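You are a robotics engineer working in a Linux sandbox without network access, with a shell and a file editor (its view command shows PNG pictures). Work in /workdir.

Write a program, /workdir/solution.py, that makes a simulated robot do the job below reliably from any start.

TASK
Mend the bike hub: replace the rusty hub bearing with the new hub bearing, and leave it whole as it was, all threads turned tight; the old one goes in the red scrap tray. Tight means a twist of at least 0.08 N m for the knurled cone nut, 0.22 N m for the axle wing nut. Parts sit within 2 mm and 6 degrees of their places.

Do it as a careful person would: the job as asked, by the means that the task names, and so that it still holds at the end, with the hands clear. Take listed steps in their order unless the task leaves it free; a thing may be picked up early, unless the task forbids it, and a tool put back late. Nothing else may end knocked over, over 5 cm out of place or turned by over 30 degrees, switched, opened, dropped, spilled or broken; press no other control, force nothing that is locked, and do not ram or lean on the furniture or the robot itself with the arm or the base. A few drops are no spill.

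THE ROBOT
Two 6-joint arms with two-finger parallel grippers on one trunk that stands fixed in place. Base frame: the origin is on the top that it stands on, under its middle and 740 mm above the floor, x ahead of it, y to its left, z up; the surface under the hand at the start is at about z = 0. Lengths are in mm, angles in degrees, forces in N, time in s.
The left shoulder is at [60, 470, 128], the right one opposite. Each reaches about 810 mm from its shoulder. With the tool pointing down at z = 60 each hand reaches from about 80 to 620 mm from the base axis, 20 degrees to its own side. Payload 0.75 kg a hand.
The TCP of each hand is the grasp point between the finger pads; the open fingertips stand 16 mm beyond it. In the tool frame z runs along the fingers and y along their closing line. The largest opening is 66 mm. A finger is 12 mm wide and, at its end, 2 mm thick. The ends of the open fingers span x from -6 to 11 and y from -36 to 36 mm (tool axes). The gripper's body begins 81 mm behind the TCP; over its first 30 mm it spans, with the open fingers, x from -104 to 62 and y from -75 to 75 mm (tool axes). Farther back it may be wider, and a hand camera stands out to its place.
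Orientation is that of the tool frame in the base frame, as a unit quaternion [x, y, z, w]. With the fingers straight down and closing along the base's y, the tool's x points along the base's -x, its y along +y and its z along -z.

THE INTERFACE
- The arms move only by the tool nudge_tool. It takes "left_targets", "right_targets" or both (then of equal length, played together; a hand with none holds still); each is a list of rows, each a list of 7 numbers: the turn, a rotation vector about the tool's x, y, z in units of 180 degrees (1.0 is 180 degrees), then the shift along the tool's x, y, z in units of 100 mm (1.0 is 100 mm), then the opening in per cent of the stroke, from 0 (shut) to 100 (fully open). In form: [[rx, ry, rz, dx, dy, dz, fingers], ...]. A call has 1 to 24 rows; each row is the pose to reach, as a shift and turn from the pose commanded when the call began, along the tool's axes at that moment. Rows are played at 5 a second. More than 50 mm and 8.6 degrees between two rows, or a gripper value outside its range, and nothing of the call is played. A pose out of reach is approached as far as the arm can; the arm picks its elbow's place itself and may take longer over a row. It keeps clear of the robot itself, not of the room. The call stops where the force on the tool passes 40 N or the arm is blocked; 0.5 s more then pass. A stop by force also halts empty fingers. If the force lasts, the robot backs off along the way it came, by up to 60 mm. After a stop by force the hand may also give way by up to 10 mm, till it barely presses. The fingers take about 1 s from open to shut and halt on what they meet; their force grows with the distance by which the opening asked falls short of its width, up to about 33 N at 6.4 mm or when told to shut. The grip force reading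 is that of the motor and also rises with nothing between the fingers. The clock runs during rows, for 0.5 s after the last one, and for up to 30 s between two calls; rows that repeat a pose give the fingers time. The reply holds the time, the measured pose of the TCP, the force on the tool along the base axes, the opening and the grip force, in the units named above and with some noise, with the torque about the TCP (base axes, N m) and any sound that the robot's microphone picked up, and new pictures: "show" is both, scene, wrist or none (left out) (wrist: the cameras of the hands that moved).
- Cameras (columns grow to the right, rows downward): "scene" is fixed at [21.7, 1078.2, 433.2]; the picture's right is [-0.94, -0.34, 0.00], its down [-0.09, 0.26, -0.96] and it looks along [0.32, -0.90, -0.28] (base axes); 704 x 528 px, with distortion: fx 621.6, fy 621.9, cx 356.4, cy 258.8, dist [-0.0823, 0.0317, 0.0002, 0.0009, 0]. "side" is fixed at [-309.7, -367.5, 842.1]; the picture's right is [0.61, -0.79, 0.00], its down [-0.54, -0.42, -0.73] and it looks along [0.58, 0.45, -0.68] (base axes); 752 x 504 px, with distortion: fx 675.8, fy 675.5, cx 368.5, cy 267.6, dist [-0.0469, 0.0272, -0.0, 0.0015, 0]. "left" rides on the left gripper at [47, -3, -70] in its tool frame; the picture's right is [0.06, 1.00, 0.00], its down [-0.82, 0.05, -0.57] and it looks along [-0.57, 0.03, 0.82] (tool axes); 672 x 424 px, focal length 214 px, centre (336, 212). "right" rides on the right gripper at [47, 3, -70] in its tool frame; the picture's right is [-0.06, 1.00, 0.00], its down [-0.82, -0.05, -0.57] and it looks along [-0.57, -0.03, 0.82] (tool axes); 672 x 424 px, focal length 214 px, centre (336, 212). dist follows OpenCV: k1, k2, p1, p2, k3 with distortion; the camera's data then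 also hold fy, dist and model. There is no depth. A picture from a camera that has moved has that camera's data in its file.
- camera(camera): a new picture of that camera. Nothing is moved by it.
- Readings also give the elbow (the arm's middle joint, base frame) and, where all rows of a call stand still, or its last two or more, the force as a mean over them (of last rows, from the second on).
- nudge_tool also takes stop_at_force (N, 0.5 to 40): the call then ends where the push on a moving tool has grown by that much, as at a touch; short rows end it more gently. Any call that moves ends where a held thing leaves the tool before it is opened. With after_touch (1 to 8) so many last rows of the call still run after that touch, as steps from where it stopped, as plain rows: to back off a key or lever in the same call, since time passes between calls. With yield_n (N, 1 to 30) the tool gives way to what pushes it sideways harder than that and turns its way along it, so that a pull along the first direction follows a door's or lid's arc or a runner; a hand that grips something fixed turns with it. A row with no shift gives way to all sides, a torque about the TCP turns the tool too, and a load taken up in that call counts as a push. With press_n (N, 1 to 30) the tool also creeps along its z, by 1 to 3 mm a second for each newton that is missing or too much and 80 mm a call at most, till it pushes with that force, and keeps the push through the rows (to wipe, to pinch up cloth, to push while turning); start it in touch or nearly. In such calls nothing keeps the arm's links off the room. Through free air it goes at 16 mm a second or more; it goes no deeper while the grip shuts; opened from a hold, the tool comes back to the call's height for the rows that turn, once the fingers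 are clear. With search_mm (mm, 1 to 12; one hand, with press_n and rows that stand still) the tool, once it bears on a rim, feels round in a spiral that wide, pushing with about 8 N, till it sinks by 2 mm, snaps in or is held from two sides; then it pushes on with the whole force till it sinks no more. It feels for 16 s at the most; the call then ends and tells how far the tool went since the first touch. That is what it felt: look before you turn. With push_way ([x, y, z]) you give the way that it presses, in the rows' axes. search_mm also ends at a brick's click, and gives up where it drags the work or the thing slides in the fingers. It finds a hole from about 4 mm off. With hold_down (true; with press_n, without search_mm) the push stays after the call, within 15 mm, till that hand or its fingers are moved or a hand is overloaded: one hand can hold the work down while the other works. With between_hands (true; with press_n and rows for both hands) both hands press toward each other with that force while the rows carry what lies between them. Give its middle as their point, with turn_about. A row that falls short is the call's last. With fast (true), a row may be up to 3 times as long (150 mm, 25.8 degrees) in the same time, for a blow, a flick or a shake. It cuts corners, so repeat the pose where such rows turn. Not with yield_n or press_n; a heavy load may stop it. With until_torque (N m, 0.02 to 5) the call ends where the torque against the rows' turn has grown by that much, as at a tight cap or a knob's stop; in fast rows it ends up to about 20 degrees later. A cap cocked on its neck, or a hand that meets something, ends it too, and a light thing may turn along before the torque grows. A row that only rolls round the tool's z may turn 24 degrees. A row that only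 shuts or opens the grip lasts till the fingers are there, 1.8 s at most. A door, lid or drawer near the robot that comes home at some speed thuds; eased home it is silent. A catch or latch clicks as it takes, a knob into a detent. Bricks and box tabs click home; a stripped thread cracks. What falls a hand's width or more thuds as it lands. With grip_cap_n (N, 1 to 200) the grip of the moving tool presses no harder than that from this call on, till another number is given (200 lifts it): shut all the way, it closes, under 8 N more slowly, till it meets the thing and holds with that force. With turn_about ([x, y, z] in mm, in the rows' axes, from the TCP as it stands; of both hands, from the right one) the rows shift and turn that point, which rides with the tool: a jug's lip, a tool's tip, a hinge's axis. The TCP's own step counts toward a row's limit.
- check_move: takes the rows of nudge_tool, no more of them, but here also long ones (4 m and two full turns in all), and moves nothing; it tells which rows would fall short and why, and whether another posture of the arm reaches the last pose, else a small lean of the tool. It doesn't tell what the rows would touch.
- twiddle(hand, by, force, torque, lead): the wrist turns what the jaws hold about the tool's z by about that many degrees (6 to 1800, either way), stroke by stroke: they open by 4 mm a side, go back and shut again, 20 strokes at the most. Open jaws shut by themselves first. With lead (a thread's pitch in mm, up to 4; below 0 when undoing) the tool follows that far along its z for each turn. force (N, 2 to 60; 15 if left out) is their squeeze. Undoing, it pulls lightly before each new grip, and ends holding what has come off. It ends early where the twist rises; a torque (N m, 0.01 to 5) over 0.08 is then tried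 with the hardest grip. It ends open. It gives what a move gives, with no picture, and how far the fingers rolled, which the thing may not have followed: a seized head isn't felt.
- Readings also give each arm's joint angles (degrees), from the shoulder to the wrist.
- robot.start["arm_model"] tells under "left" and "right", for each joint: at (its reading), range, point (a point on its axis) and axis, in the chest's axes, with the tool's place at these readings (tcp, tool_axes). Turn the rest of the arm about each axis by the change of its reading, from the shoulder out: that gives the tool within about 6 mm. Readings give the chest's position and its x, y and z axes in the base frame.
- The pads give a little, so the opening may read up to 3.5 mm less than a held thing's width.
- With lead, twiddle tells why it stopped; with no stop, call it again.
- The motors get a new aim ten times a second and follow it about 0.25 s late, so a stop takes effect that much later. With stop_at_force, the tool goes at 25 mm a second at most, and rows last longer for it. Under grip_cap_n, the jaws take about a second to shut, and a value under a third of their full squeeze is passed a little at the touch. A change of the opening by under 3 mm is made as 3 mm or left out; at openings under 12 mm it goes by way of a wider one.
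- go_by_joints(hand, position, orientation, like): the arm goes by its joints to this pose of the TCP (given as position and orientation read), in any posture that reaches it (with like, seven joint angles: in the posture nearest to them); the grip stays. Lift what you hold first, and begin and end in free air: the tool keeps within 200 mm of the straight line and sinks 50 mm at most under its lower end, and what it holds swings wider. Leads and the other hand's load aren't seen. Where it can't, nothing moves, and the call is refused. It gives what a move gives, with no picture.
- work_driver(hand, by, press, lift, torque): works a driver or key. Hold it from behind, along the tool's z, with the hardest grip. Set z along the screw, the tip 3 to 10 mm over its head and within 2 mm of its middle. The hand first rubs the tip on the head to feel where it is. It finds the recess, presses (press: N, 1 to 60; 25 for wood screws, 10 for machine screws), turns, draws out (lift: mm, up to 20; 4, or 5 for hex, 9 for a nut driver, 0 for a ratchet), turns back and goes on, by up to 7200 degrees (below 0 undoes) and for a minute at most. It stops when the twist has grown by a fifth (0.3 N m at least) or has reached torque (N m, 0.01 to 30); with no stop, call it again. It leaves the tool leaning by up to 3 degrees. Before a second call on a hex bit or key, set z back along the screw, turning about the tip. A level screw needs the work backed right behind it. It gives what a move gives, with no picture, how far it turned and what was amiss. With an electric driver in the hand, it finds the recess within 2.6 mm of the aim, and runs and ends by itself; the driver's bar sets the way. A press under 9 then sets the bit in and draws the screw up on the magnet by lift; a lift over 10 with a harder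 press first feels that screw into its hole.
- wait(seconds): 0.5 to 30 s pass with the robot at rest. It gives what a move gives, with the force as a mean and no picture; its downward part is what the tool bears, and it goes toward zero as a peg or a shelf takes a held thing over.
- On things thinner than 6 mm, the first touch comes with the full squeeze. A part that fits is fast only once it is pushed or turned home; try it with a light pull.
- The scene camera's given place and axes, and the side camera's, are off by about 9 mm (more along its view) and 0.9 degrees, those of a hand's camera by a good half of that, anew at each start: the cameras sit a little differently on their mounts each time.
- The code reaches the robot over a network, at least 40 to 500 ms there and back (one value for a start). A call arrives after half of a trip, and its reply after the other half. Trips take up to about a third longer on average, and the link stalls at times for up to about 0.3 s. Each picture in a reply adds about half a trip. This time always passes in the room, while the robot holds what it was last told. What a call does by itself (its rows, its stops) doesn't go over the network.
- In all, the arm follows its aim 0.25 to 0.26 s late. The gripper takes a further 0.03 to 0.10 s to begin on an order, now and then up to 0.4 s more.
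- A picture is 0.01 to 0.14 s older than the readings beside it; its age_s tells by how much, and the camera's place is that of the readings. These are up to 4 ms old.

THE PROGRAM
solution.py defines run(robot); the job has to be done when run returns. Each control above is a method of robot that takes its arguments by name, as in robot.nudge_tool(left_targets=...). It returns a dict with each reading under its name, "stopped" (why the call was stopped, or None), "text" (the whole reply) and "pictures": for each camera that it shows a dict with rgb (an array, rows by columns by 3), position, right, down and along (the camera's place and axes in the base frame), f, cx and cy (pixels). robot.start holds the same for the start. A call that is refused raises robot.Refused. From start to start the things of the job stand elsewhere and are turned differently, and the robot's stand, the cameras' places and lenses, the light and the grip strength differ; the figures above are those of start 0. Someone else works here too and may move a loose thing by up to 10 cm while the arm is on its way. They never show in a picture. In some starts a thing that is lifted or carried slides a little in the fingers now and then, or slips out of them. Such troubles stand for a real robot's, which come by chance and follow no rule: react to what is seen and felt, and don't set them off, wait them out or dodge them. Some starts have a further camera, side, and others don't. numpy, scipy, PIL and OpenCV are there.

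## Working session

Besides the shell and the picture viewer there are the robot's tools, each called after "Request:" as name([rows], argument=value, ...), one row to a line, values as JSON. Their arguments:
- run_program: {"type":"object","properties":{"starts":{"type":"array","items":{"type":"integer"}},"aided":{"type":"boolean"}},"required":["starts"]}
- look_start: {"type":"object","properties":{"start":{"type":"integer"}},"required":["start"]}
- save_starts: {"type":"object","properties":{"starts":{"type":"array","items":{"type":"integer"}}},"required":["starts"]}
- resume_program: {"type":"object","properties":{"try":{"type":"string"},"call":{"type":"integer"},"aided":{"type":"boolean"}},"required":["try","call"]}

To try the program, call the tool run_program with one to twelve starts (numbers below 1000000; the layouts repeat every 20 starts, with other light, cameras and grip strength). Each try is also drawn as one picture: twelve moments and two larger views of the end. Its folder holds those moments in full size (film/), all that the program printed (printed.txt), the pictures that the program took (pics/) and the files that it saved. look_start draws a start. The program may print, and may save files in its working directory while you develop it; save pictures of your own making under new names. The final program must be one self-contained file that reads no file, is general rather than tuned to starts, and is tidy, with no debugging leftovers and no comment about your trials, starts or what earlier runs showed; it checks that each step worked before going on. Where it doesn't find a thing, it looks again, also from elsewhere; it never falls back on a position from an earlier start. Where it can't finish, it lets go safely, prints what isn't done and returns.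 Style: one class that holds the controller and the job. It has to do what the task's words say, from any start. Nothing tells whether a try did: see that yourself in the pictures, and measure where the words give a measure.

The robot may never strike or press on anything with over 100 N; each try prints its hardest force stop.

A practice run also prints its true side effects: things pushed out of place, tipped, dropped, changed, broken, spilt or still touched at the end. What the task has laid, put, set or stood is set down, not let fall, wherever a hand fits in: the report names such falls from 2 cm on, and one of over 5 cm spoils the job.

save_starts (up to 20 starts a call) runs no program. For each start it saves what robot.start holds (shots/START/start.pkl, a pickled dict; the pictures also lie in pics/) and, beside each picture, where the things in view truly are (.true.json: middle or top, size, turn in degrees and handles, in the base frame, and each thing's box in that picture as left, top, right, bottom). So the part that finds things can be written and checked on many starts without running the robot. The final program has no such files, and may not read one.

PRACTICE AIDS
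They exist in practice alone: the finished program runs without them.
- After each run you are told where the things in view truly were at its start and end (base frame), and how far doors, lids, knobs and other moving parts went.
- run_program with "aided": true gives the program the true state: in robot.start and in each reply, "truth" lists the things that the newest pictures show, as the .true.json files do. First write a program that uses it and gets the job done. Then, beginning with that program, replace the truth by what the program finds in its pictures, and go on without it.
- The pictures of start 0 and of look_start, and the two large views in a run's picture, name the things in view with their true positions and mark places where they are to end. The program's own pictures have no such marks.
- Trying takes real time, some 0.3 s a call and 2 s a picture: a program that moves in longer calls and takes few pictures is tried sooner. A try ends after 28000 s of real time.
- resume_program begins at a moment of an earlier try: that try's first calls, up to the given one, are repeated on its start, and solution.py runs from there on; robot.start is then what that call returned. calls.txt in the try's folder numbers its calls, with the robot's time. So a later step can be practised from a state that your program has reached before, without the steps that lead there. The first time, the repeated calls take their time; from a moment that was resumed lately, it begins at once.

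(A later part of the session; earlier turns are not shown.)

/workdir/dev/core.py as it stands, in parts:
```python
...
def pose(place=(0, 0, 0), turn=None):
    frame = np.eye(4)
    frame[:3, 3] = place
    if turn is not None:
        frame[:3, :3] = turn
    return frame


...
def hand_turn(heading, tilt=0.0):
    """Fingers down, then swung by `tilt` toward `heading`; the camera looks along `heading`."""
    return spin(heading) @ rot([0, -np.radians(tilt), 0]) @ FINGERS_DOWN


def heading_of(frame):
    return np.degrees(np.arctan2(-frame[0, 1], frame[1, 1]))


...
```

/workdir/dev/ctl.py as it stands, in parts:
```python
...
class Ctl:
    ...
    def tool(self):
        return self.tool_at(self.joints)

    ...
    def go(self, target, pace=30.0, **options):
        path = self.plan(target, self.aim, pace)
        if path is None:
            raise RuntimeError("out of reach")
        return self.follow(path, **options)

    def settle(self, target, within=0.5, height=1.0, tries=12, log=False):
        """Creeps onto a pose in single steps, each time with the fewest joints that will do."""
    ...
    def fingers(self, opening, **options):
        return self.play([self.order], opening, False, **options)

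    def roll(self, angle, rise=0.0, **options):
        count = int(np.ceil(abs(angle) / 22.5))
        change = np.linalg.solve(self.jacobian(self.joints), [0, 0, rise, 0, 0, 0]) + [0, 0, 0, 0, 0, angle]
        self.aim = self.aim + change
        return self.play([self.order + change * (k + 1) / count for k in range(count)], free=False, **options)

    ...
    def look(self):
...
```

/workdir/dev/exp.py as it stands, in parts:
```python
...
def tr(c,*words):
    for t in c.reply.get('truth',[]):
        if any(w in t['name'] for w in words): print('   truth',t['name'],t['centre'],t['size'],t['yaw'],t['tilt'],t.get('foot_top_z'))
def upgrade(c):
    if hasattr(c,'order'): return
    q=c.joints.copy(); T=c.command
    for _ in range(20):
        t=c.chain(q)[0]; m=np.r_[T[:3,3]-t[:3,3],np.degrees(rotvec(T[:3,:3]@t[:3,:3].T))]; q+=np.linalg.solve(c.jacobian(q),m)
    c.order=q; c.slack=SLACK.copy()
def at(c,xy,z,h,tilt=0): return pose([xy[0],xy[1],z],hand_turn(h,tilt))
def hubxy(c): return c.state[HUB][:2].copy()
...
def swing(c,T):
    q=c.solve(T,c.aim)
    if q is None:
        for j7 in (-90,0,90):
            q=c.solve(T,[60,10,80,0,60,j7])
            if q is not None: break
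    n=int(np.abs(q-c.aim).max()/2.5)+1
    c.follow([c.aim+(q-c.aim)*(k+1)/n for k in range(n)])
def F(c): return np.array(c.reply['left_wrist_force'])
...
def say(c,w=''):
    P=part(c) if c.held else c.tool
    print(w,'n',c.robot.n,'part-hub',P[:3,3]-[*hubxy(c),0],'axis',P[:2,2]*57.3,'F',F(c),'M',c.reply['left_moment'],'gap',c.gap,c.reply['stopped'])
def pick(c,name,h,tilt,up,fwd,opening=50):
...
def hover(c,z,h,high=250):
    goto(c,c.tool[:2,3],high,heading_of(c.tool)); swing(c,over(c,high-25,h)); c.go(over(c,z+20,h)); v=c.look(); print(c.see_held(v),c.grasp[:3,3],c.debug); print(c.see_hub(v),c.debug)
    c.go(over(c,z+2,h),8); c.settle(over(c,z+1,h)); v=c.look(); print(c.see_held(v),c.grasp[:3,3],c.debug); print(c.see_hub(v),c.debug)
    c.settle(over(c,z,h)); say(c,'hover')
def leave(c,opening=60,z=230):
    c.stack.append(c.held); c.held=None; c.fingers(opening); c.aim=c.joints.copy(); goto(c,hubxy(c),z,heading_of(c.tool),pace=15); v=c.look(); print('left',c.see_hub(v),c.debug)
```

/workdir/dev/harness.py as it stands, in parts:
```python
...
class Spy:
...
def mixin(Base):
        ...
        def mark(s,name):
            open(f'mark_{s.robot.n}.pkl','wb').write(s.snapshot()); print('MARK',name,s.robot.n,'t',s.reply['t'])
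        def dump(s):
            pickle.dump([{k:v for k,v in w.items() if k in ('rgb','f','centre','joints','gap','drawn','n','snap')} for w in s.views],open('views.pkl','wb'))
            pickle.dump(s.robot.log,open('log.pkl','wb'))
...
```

View /workdir/tmp/a.png

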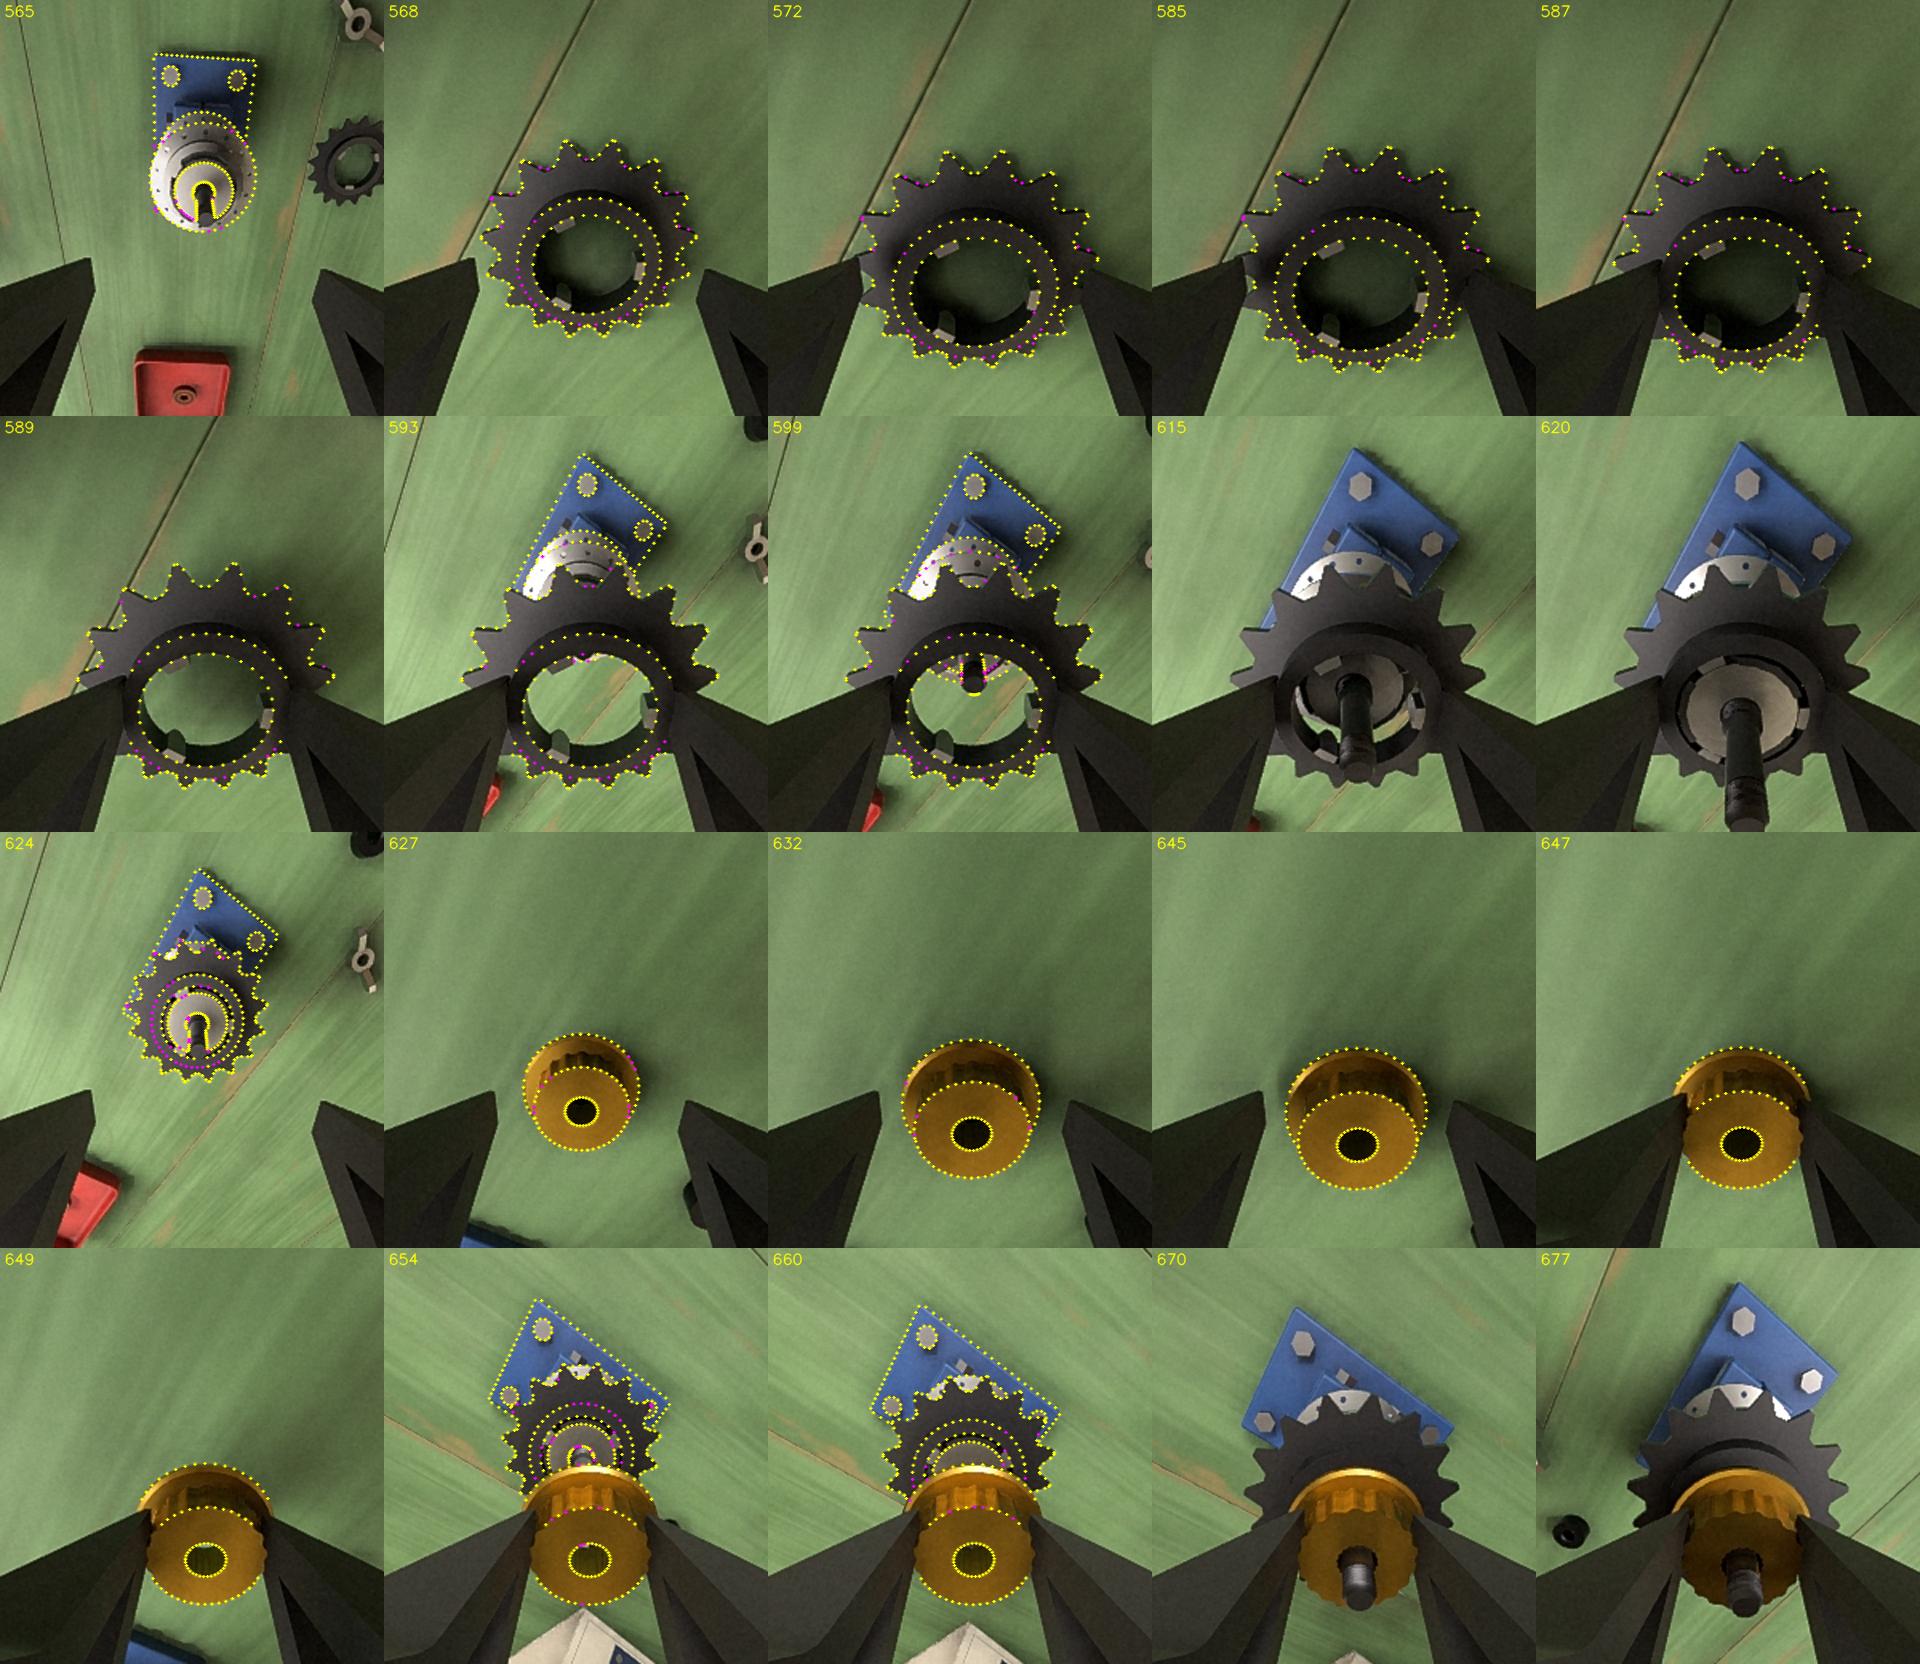

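```bash
cd /workdir; cat > solution.py <<'E'
import sys; sys.path.insert(0,'/workdir/dev')
from exp import *
def info(c,w=''): print(w,'n',c.robot.n,'j7 %.1f lag %.2f'%(c.joints[5],c.order[5]-c.joints[5]),'tcp',c.tool[:3,3]-[*hubxy(c),0],'F',F(c),'M',c.reply['left_moment'],'gap',c.gap,c.reply['stopped'],[l for l in c.reply['text'].split('\n') if 'sound' in l.lower() or 'crack' in l])
def run(robot):
    c=mixin(Ctl)(robot); upgrade(c)
    try:
        c.roll(-250,-.7); info(c)
        z=150+5.3; c.stack.append('cone'); c.held=None
        c.fingers(44); c.aim=c.joints.copy(); c.roll(150-c.joints[5]); c.settle(at(c,hubxy(c),z,heading_of(c.tool))); info(c,'centred')
        for k in range(7):
            c.fingers(0); info(c,'shut')
            if k==5: c.mark('late')
            ok=c.roll(-310,-.86,until_torque=.12); info(c,k); 
            if not ok: break
            c.fingers(44); c.roll(310)
        c.look(); tr(c,'cone'); c.mark('seat')
        for k in range(25):
            c.roll(-1.5); info(c)
            if abs(c.reply['left_moment'][2])>1.2: break
        c.look(); tr(c,'cone')
    finally: c.dump()
E
echo /workdir/runs/022_start0/mark_670.pkl > resume.txt
```

```text
(no output)
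```

Request:
resume_program(try="022_start0", call=670, aided=true)

```text
start 0: the program ran to its end; ended at 1117 s after 58 calls; force stops 0; side effects: bh cone is still touched; picture: runs/023_start0/film.png
truly, at the start (base frame, mm): new hub bearing middle [209.0, 139.0, 5.0], turned 115.0 degrees; flanged hub shell middle [260.0, 100.0, 93.0], turned -90.0 degrees; three-lug sprocket middle [260.0, 100.0, 123.0], turned -90.0 degrees; axle spacer middle [260.0, 100.0, 150.0], turned -90.0 degrees; knurled cone nut middle [260.0, 100.0, 137.0], turned -90.0 degrees; axle wing nut middle [260.0, 100.0, 166.0], turned -90.0 degrees; scrap top [255.0, -190.0, 4.0], turned -90.0 degrees; red scrap tray middle [255.0, -190.0, 13.0], turned -90.0 degrees; bike hub leaflet middle [572.0, 400.0, 133.0], turned -104.0 degrees
truly, at the end (base frame, mm): flanged hub shell middle [260.0, 99.0, 93.0], turned -89.0 degrees; three-lug sprocket middle [260.0, 99.0, 123.0], turned -89.0 degrees; axle spacer middle [308.0, 228.0, 6.0], turned -60.0 degrees; knurled cone nut middle [260.0, 100.0, 137.0], turned -39.0 degrees; axle wing nut middle [358.0, 177.0, 10.0], turned 150.0 degrees; rusty hub bearing middle [260.0, -194.0, 9.0], turned -140.0 degrees; scrap top [255.0, -190.0, 4.0], turned -90.0 degrees; red scrap tray middle [255.0, -190.0, 13.0], turned -90.0 degrees; bike hub leaflet middle [572.0, 400.0, 133.0], turned -104.0 degrees
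-15.9 lag -2.20 tcp [ -0.84   4.27 157.15] F [ 0.4 -0.3  7.4] M [0.4, 0.28, 0.14] gap 28.2 None []
 n 707 j7 -17.5 lag -2.10 tcp [ -0.75   4.36 157.15] F [1.5 0.  7.9] M [0.39, 0.33, 0.16] gap 28.2 None []
 n 708 j7 -18.9 lag -2.20 tcp [ -0.61   4.39 157.11] F [-2.3  3.9  5.4] M [0.32, 0.26, 0.17] gap 28.2 None []
 n 709 j7 -20.3 lag -2.30 tcp [ -0.52   4.39 157.11] F [ 0.4 -1.2  7.7] M [0.35, 0.3, 0.2] gap 28.2 None []
 n 710 j7 -21.8 lag -2.30 tcp [ -0.6    4.47 157.1 ] F [ 1.2 -0.2  8.3] M [0.44, 0.25, 0.19] gap 28.2 None []
 n 711 j7 -23.2 lag -2.40 tcp [ -0.5    4.54 157.14] F [-0.5 -0.2  4.4] M [0.4, 0.24, 0.17] gap 28.2 None []
 n 712 j7 -25.2 lag -1.90 tcp [ -0.33   4.54 157.14] F [-0.3  1.3  3.9] M [0.3, 0.28, 0.19] gap 28.4 None []
 n 713 j7 -26.4 lag -2.20 tcp [ -0.24   4.54 157.14] F [-2.   4.4  2.1] M [0.29, 0.34, 0.19] gap 28.4 None []
 n 714 j7 -27.2 lag -2.90 tcp [ -0.14   4.69 157.12] F [-3.4  5.4  4.1] M [0.06, 0.07, 0.27] gap 28.4 None []
 n 715 j7 -28.7 lag -2.90 tcp [  0.23   4.72 157.12] F [0.  2.4 6. ] M [0.0, -0.12, 0.23] gap 28.2 None []
 n 716 j7 -30.0 lag -3.10 tcp [  0.33   4.98 157.11] F [0.8 0.8 5.2] M [-0.04, -0.02, 0.3] gap 28.0 None []
 n 717 j7 -31.4 lag -3.20 tcp [  0.32   5.45 157.03] F [-3.3  7.   3.7] M [-0.2, -0.11, 0.38] gap 28.0 None []
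 n 718 j7 -32.3 lag -3.80 tcp [  0.42   5.62 157.03] F [-0.1  0.1  5.6] M [-0.04, 0.03, 0.43] gap 28.0 None []
 n 719 j7 -33.9 lag -3.70 tcp [  0.53   5.95 157.05] F [-2.5  5.   3.7] M [-0.16, -0.08, 0.46] gap 28.0 None []
 n 720 j7 -35.0 lag -4.10 tcp [  0.67   6.06 157.13] F [-4.4  8.9  2.6] M [-0.06, -0.04, 0.47] gap 28.0 None []
 n 721 j7 -36.7 lag -3.90 tcp [  0.75   6.37 157.15] F [-5.   9.2  4.1] M [-0.08, -0.02, 0.44] gap 28.0 None []
 n 722 j7 -41.1 lag -1.00 tcp [  1.84   7.5  157.17] F [-5.4 13.6  0.9] M [0.05, 0.09, -0.03] gap 26.8 None []
 n 723 j7 -42.4 lag -1.20 tcp [  2.2    7.72 157.17] F [-1.2  6.1  6.4] M [0.2, -0.01, -0.07] gap 26.6 None []
 n 724 j7 -43.9 lag -1.20 tcp [  2.35   7.86 157.14] F [0.1 5.5 7.2] M [0.16, -0.01, -0.01] gap 26.4 None []
 n 725 j7 -45.1 lag -1.50 tcp [  2.67   8.07 157.14] F [-3.4 11.8  4.5] M [-0.11, -0.09, -0.01] gap 26.0 None []
 n 726 j7 -46.5 lag -1.60 tcp [  2.85   8.45 157.1 ] F [-3.7 10.6  4.1] M [0.17, 0.01, 0.01] gap 25.8 None []
 n 727 j7 -47.8 lag -1.80 tcp [  3.08   8.65 157.09] F [-3.2 11.   3.9] M [0.06, -0.05, 0.08] gap 25.6 None []
   truth knurled cone nut [260.0, 100.0, 137.0] [39.0, 39.0, 15.0] -39.0 0 [129.0, 144.0]
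```

```bash
cd /workdir; cat runs/023_start0/printed.txt
```

```text
resumed at 670 1019.3 1019.3
 n 671 j7 -157.2 lag -0.86 tcp [  0.71  -0.03 154.6 ] F [-1.2  3.7  6.6] M [0.55, -0.05, 0.03] gap 28.4 None []
centred n 675 j7 150.5 lag -0.43 tcp [ -0.45   0.2  155.49] F [ 2.2 -4.7 -4.9] M [-0.34, -0.08, 0.0] gap 44.2 None []
shut n 676 j7 150.5 lag -0.43 tcp [ -0.31  -0.19 157.62] F [  7.1 -13.   -0.9] M [0.35, -0.02, -0.02] gap 28.4 None []
0 n 677 j7 -159.0 lag -0.93 tcp [  0.18   0.09 157.16] F [  7.6 -10.8  -0.4] M [0.24, 0.2, 0.02] gap 28.4 None []
shut n 680 j7 150.3 lag -0.23 tcp [ -0.42   0.41 158.1 ] F [ 4.2 -7.5 -0.7] M [0.18, 0.43, -0.03] gap 29.0 None []
1 n 681 j7 -159.1 lag -0.84 tcp [ -0.29   0.6  157.55] F [  7.4 -12.2   4.2] M [0.28, 0.2, 0.0] gap 28.8 None []
shut n 684 j7 150.3 lag -0.24 tcp [ -0.19   0.8  158.24] F [ 3.7 -7.4  0. ] M [0.33, 0.1, 0.01] gap 29.2 None []
2 n 685 j7 -159.0 lag -0.94 tcp [ -0.31   0.81 158.07] F [ 2.6 -4.3 -0.3] M [-0.07, 0.16, 0.04] gap 29.2 None []
shut n 688 j7 150.4 lag -0.34 tcp [ -0.42   1.31 158.6 ] F [ 1.  -1.   0.2] M [-0.13, -0.14, 0.0] gap 28.8 None []
3 n 689 j7 -158.9 lag -1.04 tcp [ -0.64   0.98 158.31] F [ 0.3  0.1 -0.3] M [-0.29, 0.07, 0.02] gap 28.4 None []
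shut n 692 j7 150.2 lag -0.14 tcp [ -0.4   -0.2  158.82] F [ 5.9 -8.6  3.7] M [0.34, 0.08, -0.03] gap 28.6 None []
4 n 693 j7 -158.8 lag -1.14 tcp [  0.61  -0.21 158.57] F [ 4.3 -6.6  0.7] M [0.07, 0.3, 0.04] gap 28.4 None []
shut n 696 j7 150.3 lag -0.24 tcp [ -0.33  -0.16 158.6 ] F [-2.9  5.   1. ] M [-0.27, -0.23, 0.0] gap 28.8 None []
MARK late 696 t 1080.2
5 n 697 j7 -159.0 lag -0.95 tcp [  0.64  -0.41 157.83] F [1.3 1.1 0.2] M [-0.11, 0.12, 0.05] gap 28.4 None []
shut n 700 j7 150.1 lag -0.05 tcp [ -0.27   1.07 157.44] F [0.5 0.5 0.4] M [-0.16, -0.1, -0.04] gap 29.0 None []
6 n 701 j7 -12.1 lag 0.00 tcp [ -1.12   4.51 157.17] F [-0.3  1.1  6.8] M [-0.05, -0.15, -0.11] gap 28.2 stopped in row 9 (left hand): the torque grew by the amount asked; the commanded pose is now the measured one []
   truth knurled cone nut [260.0, 100.0, 137.0] [39.0, 39.0, 15.0] -25.0 0 [129.0, 144.0]
MARK seat 702 t 1093.1
 n 703 j7 -12.1 lag -1.50 tcp [ -1.04   4.32 157.26] F [-2.9  4.4  4.8] M [0.41, -0.04, 0.08] gap 28.2 None []
 n 704 j7 -13.5 lag -1.60 tcp [ -0.95   4.32 157.26] F [-2.9  5.5  3.4] M [0.46, -0.16, 0.11] gap 28.2 None []
 n 705 j7 -14.3 lag -2.30 tcp [ -0.93   4.27 157.15] F [ 1.1 -1.9  8.3] M [0.39, 0.31, 0.15] gap 28.2 None []
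 n 706 j7 -15.9 lag -2.20 tcp [ -0.84   4.27 157.15] F [ 0.4 -0.3  7.4] M [0.4, 0.28, 0.14] gap 28.2 None []
 n 707 j7 -17.5 lag -2.10 tcp [ -0.75   4.36 157.15] F [1.5 0.  7.9] M [0.39, 0.33, 0.16] gap 28.2 None []
 n 708 j7 -18.9 lag -2.20 tcp [ -0.61   4.39 157.11] F [-2.3  3.9  5.4] M [0.32, 0.26, 0.17] gap 28.2 None []
 n 709 j7 -20.3 lag -2.30 tcp [ -0.52   4.39 157.11] F [ 0.4 -1.2  7.7] M [0.35, 0.3, 0.2] gap 28.2 None []
 n 710 j7 -21.8 lag -2.30 tcp [ -0.6    4.47 157.1 ] F [ 1.2 -0.2  8.3] M [0.44, 0.25, 0.19] gap 28.2 None []
 n 711 j7 -23.2 lag -2.40 tcp [ -0.5    4.54 157.14] F [-0.5 -0.2  4.4] M [0.4, 0.24, 0.17] gap 28.2 None []
 n 712 j7 -25.2 lag -1.90 tcp [ -0.33   4.54 157.14] F [-0.3  1.3  3.9] M [0.3, 0.28, 0.19] gap 28.4 None []
 n 713 j7 -26.4 lag -2.20 tcp [ -0.24   4.54 157.14] F [-2.   4.4  2.1] M [0.29, 0.34, 0.19] gap 28.4 None []
 n 714 j7 -27.2 lag -2.90 tcp [ -0.14   4.69 157.12] F [-3.4  5.4  4.1] M [0.06, 0.07, 0.27] gap 28.4 None []
 n 715 j7 -28.7 lag -2.90 tcp [  0.23   4.72 157.12] F [0.  2.4 6. ] M [0.0, -0.12, 0.23] gap 28.2 None []
 n 716 j7 -30.0 lag -3.10 tcp [  0.33   4.98 157.11] F [0.8 0.8 5.2] M [-0.04, -0.02, 0.3] gap 28.0 None []
 n 717 j7 -31.4 lag -3.20 tcp [  0.32   5.45 157.03] F [-3.3  7.   3.7] M [-0.2, -0.11, 0.38] gap 28.0 None []
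 n 718 j7 -32.3 lag -3.80 tcp [  0.42   5.62 157.03] F [-0.1  0.1  5.6] M [-0.04, 0.03, 0.43] gap 28.0 None []
 n 719 j7 -33.9 lag -3.70 tcp [  0.53   5.95 157.05] F [-2.5  5.   3.7] M [-0.16, -0.08, 0.46] gap 28.0 None []
 n 720 j7 -35.0 lag -4.10 tcp [  0.67   6.06 157.13] F [-4.4  8.9  2.6] M [-0.06, -0.04, 0.47] gap 28.0 None []
 n 721 j7 -36.7 lag -3.90 tcp [  0.75   6.37 157.15] F [-5.   9.2  4.1] M [-0.08, -0.02, 0.44] gap 28.0 None []
 n 722 j7 -41.1 lag -1.00 tcp [  1.84   7.5  157.17] F [-5.4 13.6  0.9] M [0.05, 0.09, -0.03] gap 26.8 None []
 n 723 j7 -42.4 lag -1.20 tcp [  2.2    7.72 157.17] F [-1.2  6.1  6.4] M [0.2, -0.01, -0.07] gap 26.6 None []
 n 724 j7 -43.9 lag -1.20 tcp [  2.35   7.86 157.14] F [0.1 5.5 7.2] M [0.16, -0.01, -0.01] gap 26.4 None []
 n 725 j7 -45.1 lag -1.50 tcp [  2.67   8.07 157.14] F [-3.4 11.8  4.5] M [-0.11, -0.09, -0.01] gap 26.0 None []
 n 726 j7 -46.5 lag -1.60 tcp [  2.85   8.45 157.1 ] F [-3.7 10.6  4.1] M [0.17, 0.01, 0.01] gap 25.8 None []
 n 727 j7 -47.8 lag -1.80 tcp [  3.08   8.65 157.09] F [-3.2 11.   3.9] M [0.06, -0.05, 0.08] gap 25.6 None []
   truth knurled cone nut [260.0, 100.0, 137.0] [39.0, 39.0, 15.0] -39.0 0 [129.0, 144.0]
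```

```bash
cd /workdir; cat >> dev/exp.py <<'E'
def info(c,w=''): print(w,'n',c.robot.n,'j7 %.1f lag %.2f'%(c.joints[5],c.order[5]-c.joints[5]),'tcp',(c.tool[:3,3]-[*hubxy(c),0]).round(1),'F',F(c),'Mz',c.reply['left_moment'][2],'gap',c.gap,c.reply['stopped'] or '',[l for l in c.reply['text'].split('\n') if 'sound' in l.lower() or 'crack' in l or 'hear' in l] or '')
E
cat > solution.py <<'E'
import sys; sys.path.insert(0,'/workdir/dev')
from exp import *
def run(robot):
    c=mixin(Ctl)(robot); upgrade(c)
    try:
        c.fingers(44); c.aim=c.joints.copy(); c.settle(at(c,hubxy(c),150.5,heading_of(c.tool))); c.fingers(0); info(c,'shut')
        c.roll(-310,-.86,until_torque=.1); info(c); c.fingers(44); c.roll(310); c.settle(at(c,hubxy(c),150,heading_of(c.tool))); c.fingers(0); info(c,'shut')
        c.roll(-100); info(c); c.look(); tr(c,'cone'); c.mark('nearly')
        for k in range(60):
            c.roll(-4 if c.reply['left_moment'][2]<.08 else -1.5); info(c)
            if abs(c.reply['left_moment'][2])>.12 and k%4==0: c.look(); tr(c,'cone')
            if abs(c.reply['left_moment'][2])>.5: break
        c.look(); tr(c,'cone'); c.mark('tight')
        for k in range(20):
            c.roll(1.5); info(c)
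        c.look(); tr(c,'cone')
    finally: c.dump()
E
echo /workdir/runs/023_start0/mark_696.pkl > resume.txt
```

```text
(no output)
```

Request:
resume_program(try="023_start0", call=696, aided=true)

```text
start 0: the program ran to its end; ended at 1156 s after 75 calls; force stops 0; side effects: bh cone is still touched; picture: runs/024_start0/film.png
truly, at the start (base frame, mm): new hub bearing middle [209.0, 139.0, 5.0], turned 115.0 degrees; flanged hub shell middle [260.0, 100.0, 93.0], turned -90.0 degrees; three-lug sprocket middle [260.0, 100.0, 123.0], turned -90.0 degrees; axle spacer middle [260.0, 100.0, 150.0], turned -90.0 degrees; knurled cone nut middle [260.0, 100.0, 137.0], turned -90.0 degrees; axle wing nut middle [260.0, 100.0, 166.0], turned -90.0 degrees; scrap top [255.0, -190.0, 4.0], turned -90.0 degrees; red scrap tray middle [255.0, -190.0, 13.0], turned -90.0 degrees; bike hub leaflet middle [572.0, 400.0, 133.0], turned -104.0 degrees
truly, at the end (base frame, mm): flanged hub shell middle [260.0, 99.0, 93.0], turned -89.0 degrees; three-lug sprocket middle [260.0, 99.0, 123.0], turned -89.0 degrees; axle spacer middle [308.0, 228.0, 6.0], turned -60.0 degrees; knurled cone nut middle [260.0, 100.0, 137.0], turned -16.0 degrees; axle wing nut middle [358.0, 177.0, 10.0], turned 150.0 degrees; rusty hub bearing middle [260.0, -194.0, 9.0], turned -140.0 degrees; scrap top [255.0, -190.0, 4.0], turned -90.0 degrees; red scrap tray middle [255.0, -190.0, 13.0], turned -90.0 degrees; bike hub leaflet middle [572.0, 400.0, 133.0], turned -104.0 degrees
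.0, 39.0, 15.0] -39.0 0 [129.0, 144.0]
 n 744 j7 -5.8 lag -2.15 tcp [ -0.2   0.2 150.9] F [-3.1  5.6 -3.9] Mz 0.24 gap 28.4  
 n 745 j7 -7.1 lag -2.35 tcp [ -0.2   0.2 151. ] F [-3.7  4.5 -3.5] Mz 0.28 gap 28.4  
 n 746 j7 -8.2 lag -2.75 tcp [ -0.1   0.1 151. ] F [-4.7  3.5 -2.3] Mz 0.4 gap 28.4  
 n 747 j7 -8.8 lag -3.65 tcp [ -0.1   0.2 151. ] F [-2.6  2.7 -0.4] Mz 0.5 gap 28.4  
   truth knurled cone nut [260.0, 100.0, 137.0] [39.0, 39.0, 15.0] -39.0 0 [129.0, 144.0]
 n 749 j7 -10.1 lag -3.85 tcp [ -0.1   0.4 151.1] F [-2.8  3.7 -0.7] Mz 0.53 gap 28.4  
   truth knurled cone nut [260.0, 100.0, 137.0] [39.0, 39.0, 15.0] -39.0 0 [129.0, 144.0]
MARK tight 750 t 1137.0
 n 751 j7 -10.1 lag -2.35 tcp [ -0.1   0.4 151.1] F [ 0.1 -1.9 -0.6] Mz 0.32 gap 28.4  
 n 752 j7 -10.1 lag -0.85 tcp [ -0.1   0.4 151.1] F [ 4.  -6.8  2.4] Mz 0.1 gap 28.4  
 n 753 j7 -9.1 lag -0.35 tcp [ -0.2   0.2 151.1] F [ 4.  -7.8  1.8] Mz -0.04 gap 28.4  
 n 754 j7 -8.5 lag 0.55 tcp [ -0.2   0.2 151.1] F [-5.8  9.2 -4.2] Mz -0.14 gap 28.4  
 n 755 j7 -7.5 lag 1.05 tcp [ -0.1   0.2 151.2] F [-4.5  8.7 -2.4] Mz -0.21 gap 28.4  
 n 756 j7 -5.7 lag 0.75 tcp [ -0.1   0.1 151.2] F [-3.3  8.1 -3. ] Mz -0.17 gap 28.4  
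 n 757 j7 -4.4 lag 0.95 tcp [ -0.1   0.1 151.2] F [-1.6  3.1 -0.5] Mz -0.17 gap 28.4  
 n 758 j7 -3.1 lag 1.15 tcp [ -0.1   0.1 151.2] F [-1.3  3.7 -0.9] Mz -0.16 gap 28.4  
 n 759 j7 -1.5 lag 1.05 tcp [  0.    0.1 151.2] F [-2.   3.6 -0.3] Mz -0.18 gap 28.4  
 n 760 j7 0.3 lag 0.75 tcp [  0.    0.1 151.2] F [-1.5  3.7 -0.3] Mz -0.18 gap 28.4  
 n 761 j7 1.7 lag 0.85 tcp [  0.    0.1 151.2] F [-0.9  3.6 -1.5] Mz -0.14 gap 28.4  
 n 762 j7 3.2 lag 0.85 tcp [  0.    0.1 151.2] F [-0.5  2.3 -0.7] Mz -0.15 gap 28.4  
 n 763 j7 4.8 lag 0.75 tcp [  0.    0.1 151.2] F [-1.7  3.5 -0.8] Mz -0.1 gap 28.4  
 n 764 j7 6.6 lag 0.45 tcp [  0.2   0.  151.2] F [-0.9  3.3 -0.7] Mz -0.1 gap 28.4  
 n 765 j7 7.9 lag 0.65 tcp [  0.2   0.  151.3] F [-1.6  3.2  0.1] Mz -0.11 gap 28.4  
 n 766 j7 9.9 lag 0.15 tcp [  0.2   0.  151.3] F [-2.   2.8  0.3] Mz -0.11 gap 28.4  
 n 767 j7 11.0 lag 0.55 tcp [  0.1   0.1 151.3] F [-2.1  4.1 -1. ] Mz -0.07 gap 28.4  
 n 768 j7 12.3 lag 0.75 tcp [  0.1   0.1 151.3] F [-2.6  4.8 -3.2] Mz -0.06 gap 28.4  
 n 769 j7 14.4 lag 0.15 tcp [  0.1   0.1 151.3] F [-2.2  5.  -2.7] Mz -0.04 gap 28.4  
 n 770 j7 15.9 lag 0.15 tcp [  0.2   0.1 151.3] F [ 3.8 -5.7  2.3] Mz -0.08 gap 28.4  
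   truth knurled cone nut [260.0, 100.0, 137.0] [39.0, 39.0, 15.0] -16.0 0 [129.0, 145.0]
```

```bash
cd /workdir; cat runs/024_start0/printed.txt | sed 's/F \[[^]]*\]//'
```

```text
resumed at 696 1080.2 1080.2
shut n 702 j7 150.3 lag -0.22 tcp [ -0.4  -0.2 150.3]  Mz 0.0 gap 29.0  
 n 703 j7 -159.2 lag -0.72 tcp [  0.1   0.1 149.6]  Mz 0.01 gap 29.0  
shut n 707 j7 149.9 lag -0.35 tcp [ -0.5  -1.4 150.9]  Mz 0.0 gap 29.2  
 n 708 j7 50.5 lag -0.95 tcp [ -2.2   1.3 150.4]  Mz 0.03 gap 29.2  
   truth knurled cone nut [260.0, 100.0, 137.0] [39.0, 39.0, 15.0] 1.0 0 [130.0, 145.0]
MARK nearly 709 t 1098.8
 n 710 j7 46.7 lag -1.15 tcp [ -2.1   1.3 150.5]  Mz 0.05 gap 29.2  
 n 711 j7 42.1 lag -0.55 tcp [ -2.    1.4 150.4]  Mz 0.04 gap 29.2  
 n 712 j7 38.4 lag -0.85 tcp [ -2.    1.5 150.4]  Mz 0.08 gap 29.2  
 n 713 j7 36.8 lag -0.75 tcp [ -2.    1.6 150.4]  Mz 0.09 gap 29.2  
 n 714 j7 35.6 lag -1.05 tcp [ -2.    1.6 150.4]  Mz 0.09 gap 29.2  
 n 715 j7 33.8 lag -0.75 tcp [ -1.9   1.6 150.4]  Mz 0.02 gap 29.2  
 n 716 j7 29.9 lag -0.85 tcp [ -1.7   1.5 150.5]  Mz 0.1 gap 29.2  
 n 717 j7 28.5 lag -0.95 tcp [ -1.7   1.5 150.5]  Mz 0.17 gap 29.2  
 n 718 j7 26.9 lag -0.85 tcp [ -1.7   1.7 150.6]  Mz 0.1 gap 29.2  
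 n 719 j7 25.5 lag -0.95 tcp [ -1.7   1.7 150.6]  Mz 0.11 gap 29.2  
 n 720 j7 24.3 lag -1.25 tcp [ -1.7   1.7 150.6]  Mz 0.19 gap 29.2  
 n 721 j7 22.6 lag -1.05 tcp [ -1.6   1.8 150.6]  Mz 0.17 gap 29.2  
 n 722 j7 21.4 lag -1.35 tcp [ -1.6   1.8 150.6]  Mz 0.14 gap 29.2  
   truth knurled cone nut [260.0, 100.0, 137.0] [39.0, 39.0, 15.0] -28.0 0 [129.0, 144.0]
 n 724 j7 19.9 lag -1.35 tcp [ -1.6   1.8 150.6]  Mz 0.14 gap 29.2  
 n 725 j7 18.4 lag -1.35 tcp [ -1.5   1.8 150.6]  Mz 0.17 gap 29.2  
 n 726 j7 16.9 lag -1.35 tcp [ -1.4   1.8 150.6]  Mz 0.12 gap 29.2  
 n 727 j7 15.4 lag -1.35 tcp [ -1.4   1.9 150.6]  Mz 0.19 gap 29.2  
   truth knurled cone nut [260.0, 100.0, 137.0] [39.0, 39.0, 15.0] -33.0 0 [129.0, 144.0]
 n 729 j7 14.1 lag -1.55 tcp [ -1.3   1.9 150.6]  Mz 0.2 gap 29.2  
 n 730 j7 12.9 lag -1.85 tcp [ -1.3   1.9 150.6]  Mz 0.24 gap 29.2  
 n 731 j7 11.0 lag -1.45 tcp [ -1.3   2.2 150.5]  Mz 0.17 gap 29.2  
 n 732 j7 9.4 lag -1.35 tcp [ -1.1   2.  150.5]  Mz 0.17 gap 29.2  
   truth knurled cone nut [260.0, 100.0, 137.0] [39.0, 39.0, 15.0] -38.0 0 [129.0, 144.0]
 n 734 j7 8.2 lag -1.65 tcp [ -1.1   1.9 150.5]  Mz 0.21 gap 29.2  
 n 735 j7 7.1 lag -2.05 tcp [ -1.    1.8 150.4]  Mz 0.23 gap 29.2  
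 n 736 j7 5.1 lag -1.55 tcp [ -0.6   1.3 150.6]  Mz 0.17 gap 29.2  
 n 737 j7 3.5 lag -1.45 tcp [ -0.4   1.  150.6]  Mz 0.14 gap 29.0  
   truth knurled cone nut [260.0, 100.0, 137.0] [39.0, 39.0, 15.0] -39.0 0 [129.0, 144.0]
 n 739 j7 1.6 lag -1.05 tcp [ -0.3   0.7 150.6]  Mz 0.11 gap 28.8  
 n 740 j7 0.1 lag -1.05 tcp [ -0.3   0.5 150.7]  Mz 0.06 gap 28.8  
 n 741 j7 -3.7 lag -1.25 tcp [ -0.3   0.4 150.8]  Mz 0.1 gap 28.4  
 n 742 j7 -4.7 lag -1.75 tcp [ -0.2   0.4 150.9]  Mz 0.16 gap 28.4  
   truth knurled cone nut [260.0, 100.0, 137.0] [39.0, 39.0, 15.0] -39.0 0 [129.0, 144.0]
 n 744 j7 -5.8 lag -2.15 tcp [ -0.2   0.2 150.9]  Mz 0.24 gap 28.4  
 n 745 j7 -7.1 lag -2.35 tcp [ -0.2   0.2 151. ]  Mz 0.28 gap 28.4  
 n 746 j7 -8.2 lag -2.75 tcp [ -0.1   0.1 151. ]  Mz 0.4 gap 28.4  
 n 747 j7 -8.8 lag -3.65 tcp [ -0.1   0.2 151. ]  Mz 0.5 gap 28.4  
   truth knurled cone nut [260.0, 100.0, 137.0] [39.0, 39.0, 15.0] -39.0 0 [129.0, 144.0]
 n 749 j7 -10.1 lag -3.85 tcp [ -0.1   0.4 151.1]  Mz 0.53 gap 28.4  
   truth knurled cone nut [260.0, 100.0, 137.0] [39.0, 39.0, 15.0] -39.0 0 [129.0, 144.0]
MARK tight 750 t 1137.0
 n 751 j7 -10.1 lag -2.35 tcp [ -0.1   0.4 151.1]  Mz 0.32 gap 28.4  
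 n 752 j7 -10.1 lag -0.85 tcp [ -0.1   0.4 151.1]  Mz 0.1 gap 28.4  
 n 753 j7 -9.1 lag -0.35 tcp [ -0.2   0.2 151.1]  Mz -0.04 gap 28.4  
 n 754 j7 -8.5 lag 0.55 tcp [ -0.2   0.2 151.1]  Mz -0.14 gap 28.4  
 n 755 j7 -7.5 lag 1.05 tcp [ -0.1   0.2 151.2]  Mz -0.21 gap 28.4  
 n 756 j7 -5.7 lag 0.75 tcp [ -0.1   0.1 151.2]  Mz -0.17 gap 28.4  
 n 757 j7 -4.4 lag 0.95 tcp [ -0.1   0.1 151.2]  Mz -0.17 gap 28.4  
 n 758 j7 -3.1 lag 1.15 tcp [ -0.1   0.1 151.2]  Mz -0.16 gap 28.4  
 n 759 j7 -1.5 lag 1.05 tcp [  0.    0.1 151.2]  Mz -0.18 gap 28.4  
 n 760 j7 0.3 lag 0.75 tcp [  0.    0.1 151.2]  Mz -0.18 gap 28.4  
 n 761 j7 1.7 lag 0.85 tcp [  0.    0.1 151.2]  Mz -0.14 gap 28.4  
 n 762 j7 3.2 lag 0.85 tcp [  0.    0.1 151.2]  Mz -0.15 gap 28.4  
 n 763 j7 4.8 lag 0.75 tcp [  0.    0.1 151.2]  Mz -0.1 gap 28.4  
 n 764 j7 6.6 lag 0.45 tcp [  0.2   0.  151.2]  Mz -0.1 gap 28.4  
 n 765 j7 7.9 lag 0.65 tcp [  0.2   0.  151.3]  Mz -0.11 gap 28.4  
 n 766 j7 9.9 lag 0.15 tcp [  0.2   0.  151.3]  Mz -0.11 gap 28.4  
 n 767 j7 11.0 lag 0.55 tcp [  0.1   0.1 151.3]  Mz -0.07 gap 28.4  
 n 768 j7 12.3 lag 0.75 tcp [  0.1   0.1 151.3]  Mz -0.06 gap 28.4  
 n 769 j7 14.4 lag 0.15 tcp [  0.1   0.1 151.3]  Mz -0.04 gap 28.4  
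 n 770 j7 15.9 lag 0.15 tcp [  0.2   0.1 151.3]  Mz -0.08 gap 28.4  
   truth knurled cone nut [260.0, 100.0, 137.0] [39.0, 39.0, 15.0] -16.0 0 [129.0, 145.0]
```

```bash
cd /workdir; cat > solution.py <<'E'
import sys; sys.path.insert(0,'/workdir/dev')
from exp import *
def over(c,z,h,dxy=(0,0)):
    R=hand_turn(h); return pose(np.r_[hubxy(c)+dxy,z]-R@c.grasp[:3,3],R)
import exp; exp.over=over
def run(robot):
    c=mixin(Ctl)(robot); upgrade(c)
    try:
        c.roll(4); c.stack.remove('cone'); c.held='cone'; leave(c,50)
        c.things['spacer']=dict(place=np.array([301.6,228.5,0.]),turn=0)
        swing(c,at(c,[301,228],200,-60))
        pick(c,'spacer',-60,0,18.5,0,44)
        hover(c,168,-60); c.mark('spacer over axle')
        for z in (163,158,150,144,140):
            c.go(over(c,z,-60),3,free=False); say(c,z)
        c.look(); tr(c,'spacer'); leave(c,44)
        c.things['wing']=dict(place=np.array([351.1,177.8,0.]),turn=-30)
        swing(c,at(c,[351,178],200,-30))
        pick(c,'wing',-30,0,19,0,44)
        hover(c,168,90); c.mark('wing over axle')
        for z in (165,162,159):
            c.go(over(c,z,90),3,free=False); say(c,z)
        c.look(); tr(c,'wing'); c.mark('wing on thread')
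        for k in range(7):
            c.roll(-45,-.15); say(c,c.joints[5])
        c.look(); tr(c,'wing'); c.mark('wing started')
    finally: c.dump()
E
echo /workdir/runs/024_start0/mark_750.pkl > resume.txt
```

```text
(no output)
```

Request:
resume_program(try="024_start0", call=750, aided=true)

```text
start 0: the program ran to its end; ended at 1264 s after 99 calls; force stops 0; side effects: bh wing is still touched; picture: runs/025_start0/film.png
truly, at the start (base frame, mm): new hub bearing middle [209.0, 139.0, 5.0], turned 115.0 degrees; flanged hub shell middle [260.0, 100.0, 93.0], turned -90.0 degrees; three-lug sprocket middle [260.0, 100.0, 123.0], turned -90.0 degrees; axle spacer middle [260.0, 100.0, 150.0], turned -90.0 degrees; knurled cone nut middle [260.0, 100.0, 137.0], turned -90.0 degrees; axle wing nut middle [260.0, 100.0, 166.0], turned -90.0 degrees; scrap top [255.0, -190.0, 4.0], turned -90.0 degrees; red scrap tray middle [255.0, -190.0, 13.0], turned -90.0 degrees; bike hub leaflet middle [572.0, 400.0, 133.0], turned -104.0 degrees
truly, at the end (base frame, mm): flanged hub shell middle [260.0, 99.0, 93.0], turned -89.0 degrees; three-lug sprocket middle [260.0, 99.0, 123.0], turned -89.0 degrees; axle spacer middle [260.0, 100.0, 150.0], turned -60.0 degrees; knurled cone nut middle [260.0, 100.0, 137.0], turned -39.0 degrees; axle wing nut middle [260.0, 100.0, 172.0], turned -44.0 degrees; rusty hub bearing middle [260.0, -194.0, 9.0], turned -140.0 degrees; scrap top [255.0, -190.0, 4.0], turned -90.0 degrees; red scrap tray middle [255.0, -190.0, 13.0], turned -90.0 degrees; bike hub leaflet middle [572.0, 400.0, 133.0], turned -104.0 degrees
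place': array([352.31, 175.98,  -0.14]), 'turn': np.float64(-30.561179762708615)} [352.37 175.46  19.24] [ 4.8 -4.2 -2.2]
grasp [ 0.94  1.31 19.52]
held 0.8673469387755102 [ 0.93  0.07 19.38] (array([-0.  ,  0.07,  0.13, -0.1 ,  0.81,  0.27]), np.float64(0.8673469387755102), 98) 15.2
held 0.8367346938775511 [ 1.14  0.01 19.24] (array([-0.21, -0.05,  0.13, -0.06,  0.41,  0.09]), np.float64(0.8367346938775511), 98) 15.2
0.8673469387755102 [ 1.33 -0.   19.05] (array([-0.21, -0.01,  0.18, -0.02,  0.35,  0.27]), np.float64(0.8673469387755102), 98)
True (array([ 0.02, -0.11,  0.08,  0.06,  0.01,  0.11]), np.float64(0.8016759776536313), 358)
0.8571428571428571 [ 1.45  0.02 18.93] (array([-0.13,  0.02,  0.11,  0.01,  0.21,  0.15]), np.float64(0.8571428571428571), 98)
True (array([ 0.19, -0.02,  0.06,  0.08,  0.  ,  0.09]), np.float64(0.7966666666666666), 300)
hover n 837 part-hub [  0.15  -0.22 168.17] axis [0.68 3.02] F [-4.3  8.4 -2.9] M [0.31, 0.03, -0.02] gap 15.2 None
MARK wing over axle 837 t 1250.8
165 n 838 part-hub [ -0.38  -1.16 165.02] axis [0.43 3.96] F [  8.1 -16.6   3.3] M [0.29, 0.08, 0.01] gap 14.8 None
162 n 839 part-hub [ -0.33  -1.11 164.8 ] axis [0.44 4.11] F [ 1.6 -4.5 10.4] M [0.15, 0.15, -0.04] gap 14.8 None
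159 n 840 part-hub [ -0.3   -1.09 164.79] axis [0.38 4.23] F [ 2.6 -5.6 16.7] M [0.45, 0.2, 0.02] gap 14.8 None
   truth axle wing nut [260.0, 100.0, 173.0] [46.0, 17.0, 19.0] -90.0 0 [164.0, 183.0]
MARK wing on thread 841 t 1255.2
108.20000548281764 n 842 part-hub [ -1.37  -0.61 164.68] axis [2.76 2.92] F [ 3.5 -5.6 17. ] M [0.52, 0.22, -0.01] gap 14.8 None
63.29999866448667 n 843 part-hub [ -1.99   0.58 164.45] axis [3.46 0.15] F [ 0.2 -1.1 10.3] M [-0.22, -0.05, 0.05] gap 14.8 None
18.20000417437814 n 844 part-hub [ -1.5    1.9  164.25] axis [ 1.95 -2.31] F [ 1.6 -2.7 13.5] M [0.28, 0.14, 0.0] gap 14.8 None
-26.80000015959269 n 845 part-hub [ -0.34   2.3  164.15] axis [-0.72 -2.87] F [-2.3  2.4 10.3] M [0.25, 0.08, 0.04] gap 14.8 None
-71.50000667559976 n 846 part-hub [  0.85   1.78 164.05] axis [-3.2  -1.34] F [ 0.4 -1.4 12.4] M [0.31, 0.32, 0.02] gap 14.8 None
-116.70000696248813 n 847 part-hub [  1.29   0.63 163.89] axis [-3.82  1.45] F [ 0.2 -2.8 14.1] M [0.3, 0.32, 0.04] gap 14.8 None
-161.50000393823032 n 848 part-hub [  0.87  -0.54 163.77] axis [-2.37  3.9 ] F [ 2.7 -5.  14.2] M [0.22, 0.24, 0.06] gap 14.8 None
   truth axle wing nut [260.0, 100.0, 172.0] [46.0, 17.0, 19.0] -44.0 0 [163.0, 182.0]
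MARK wing started 849 t 1264.1
```

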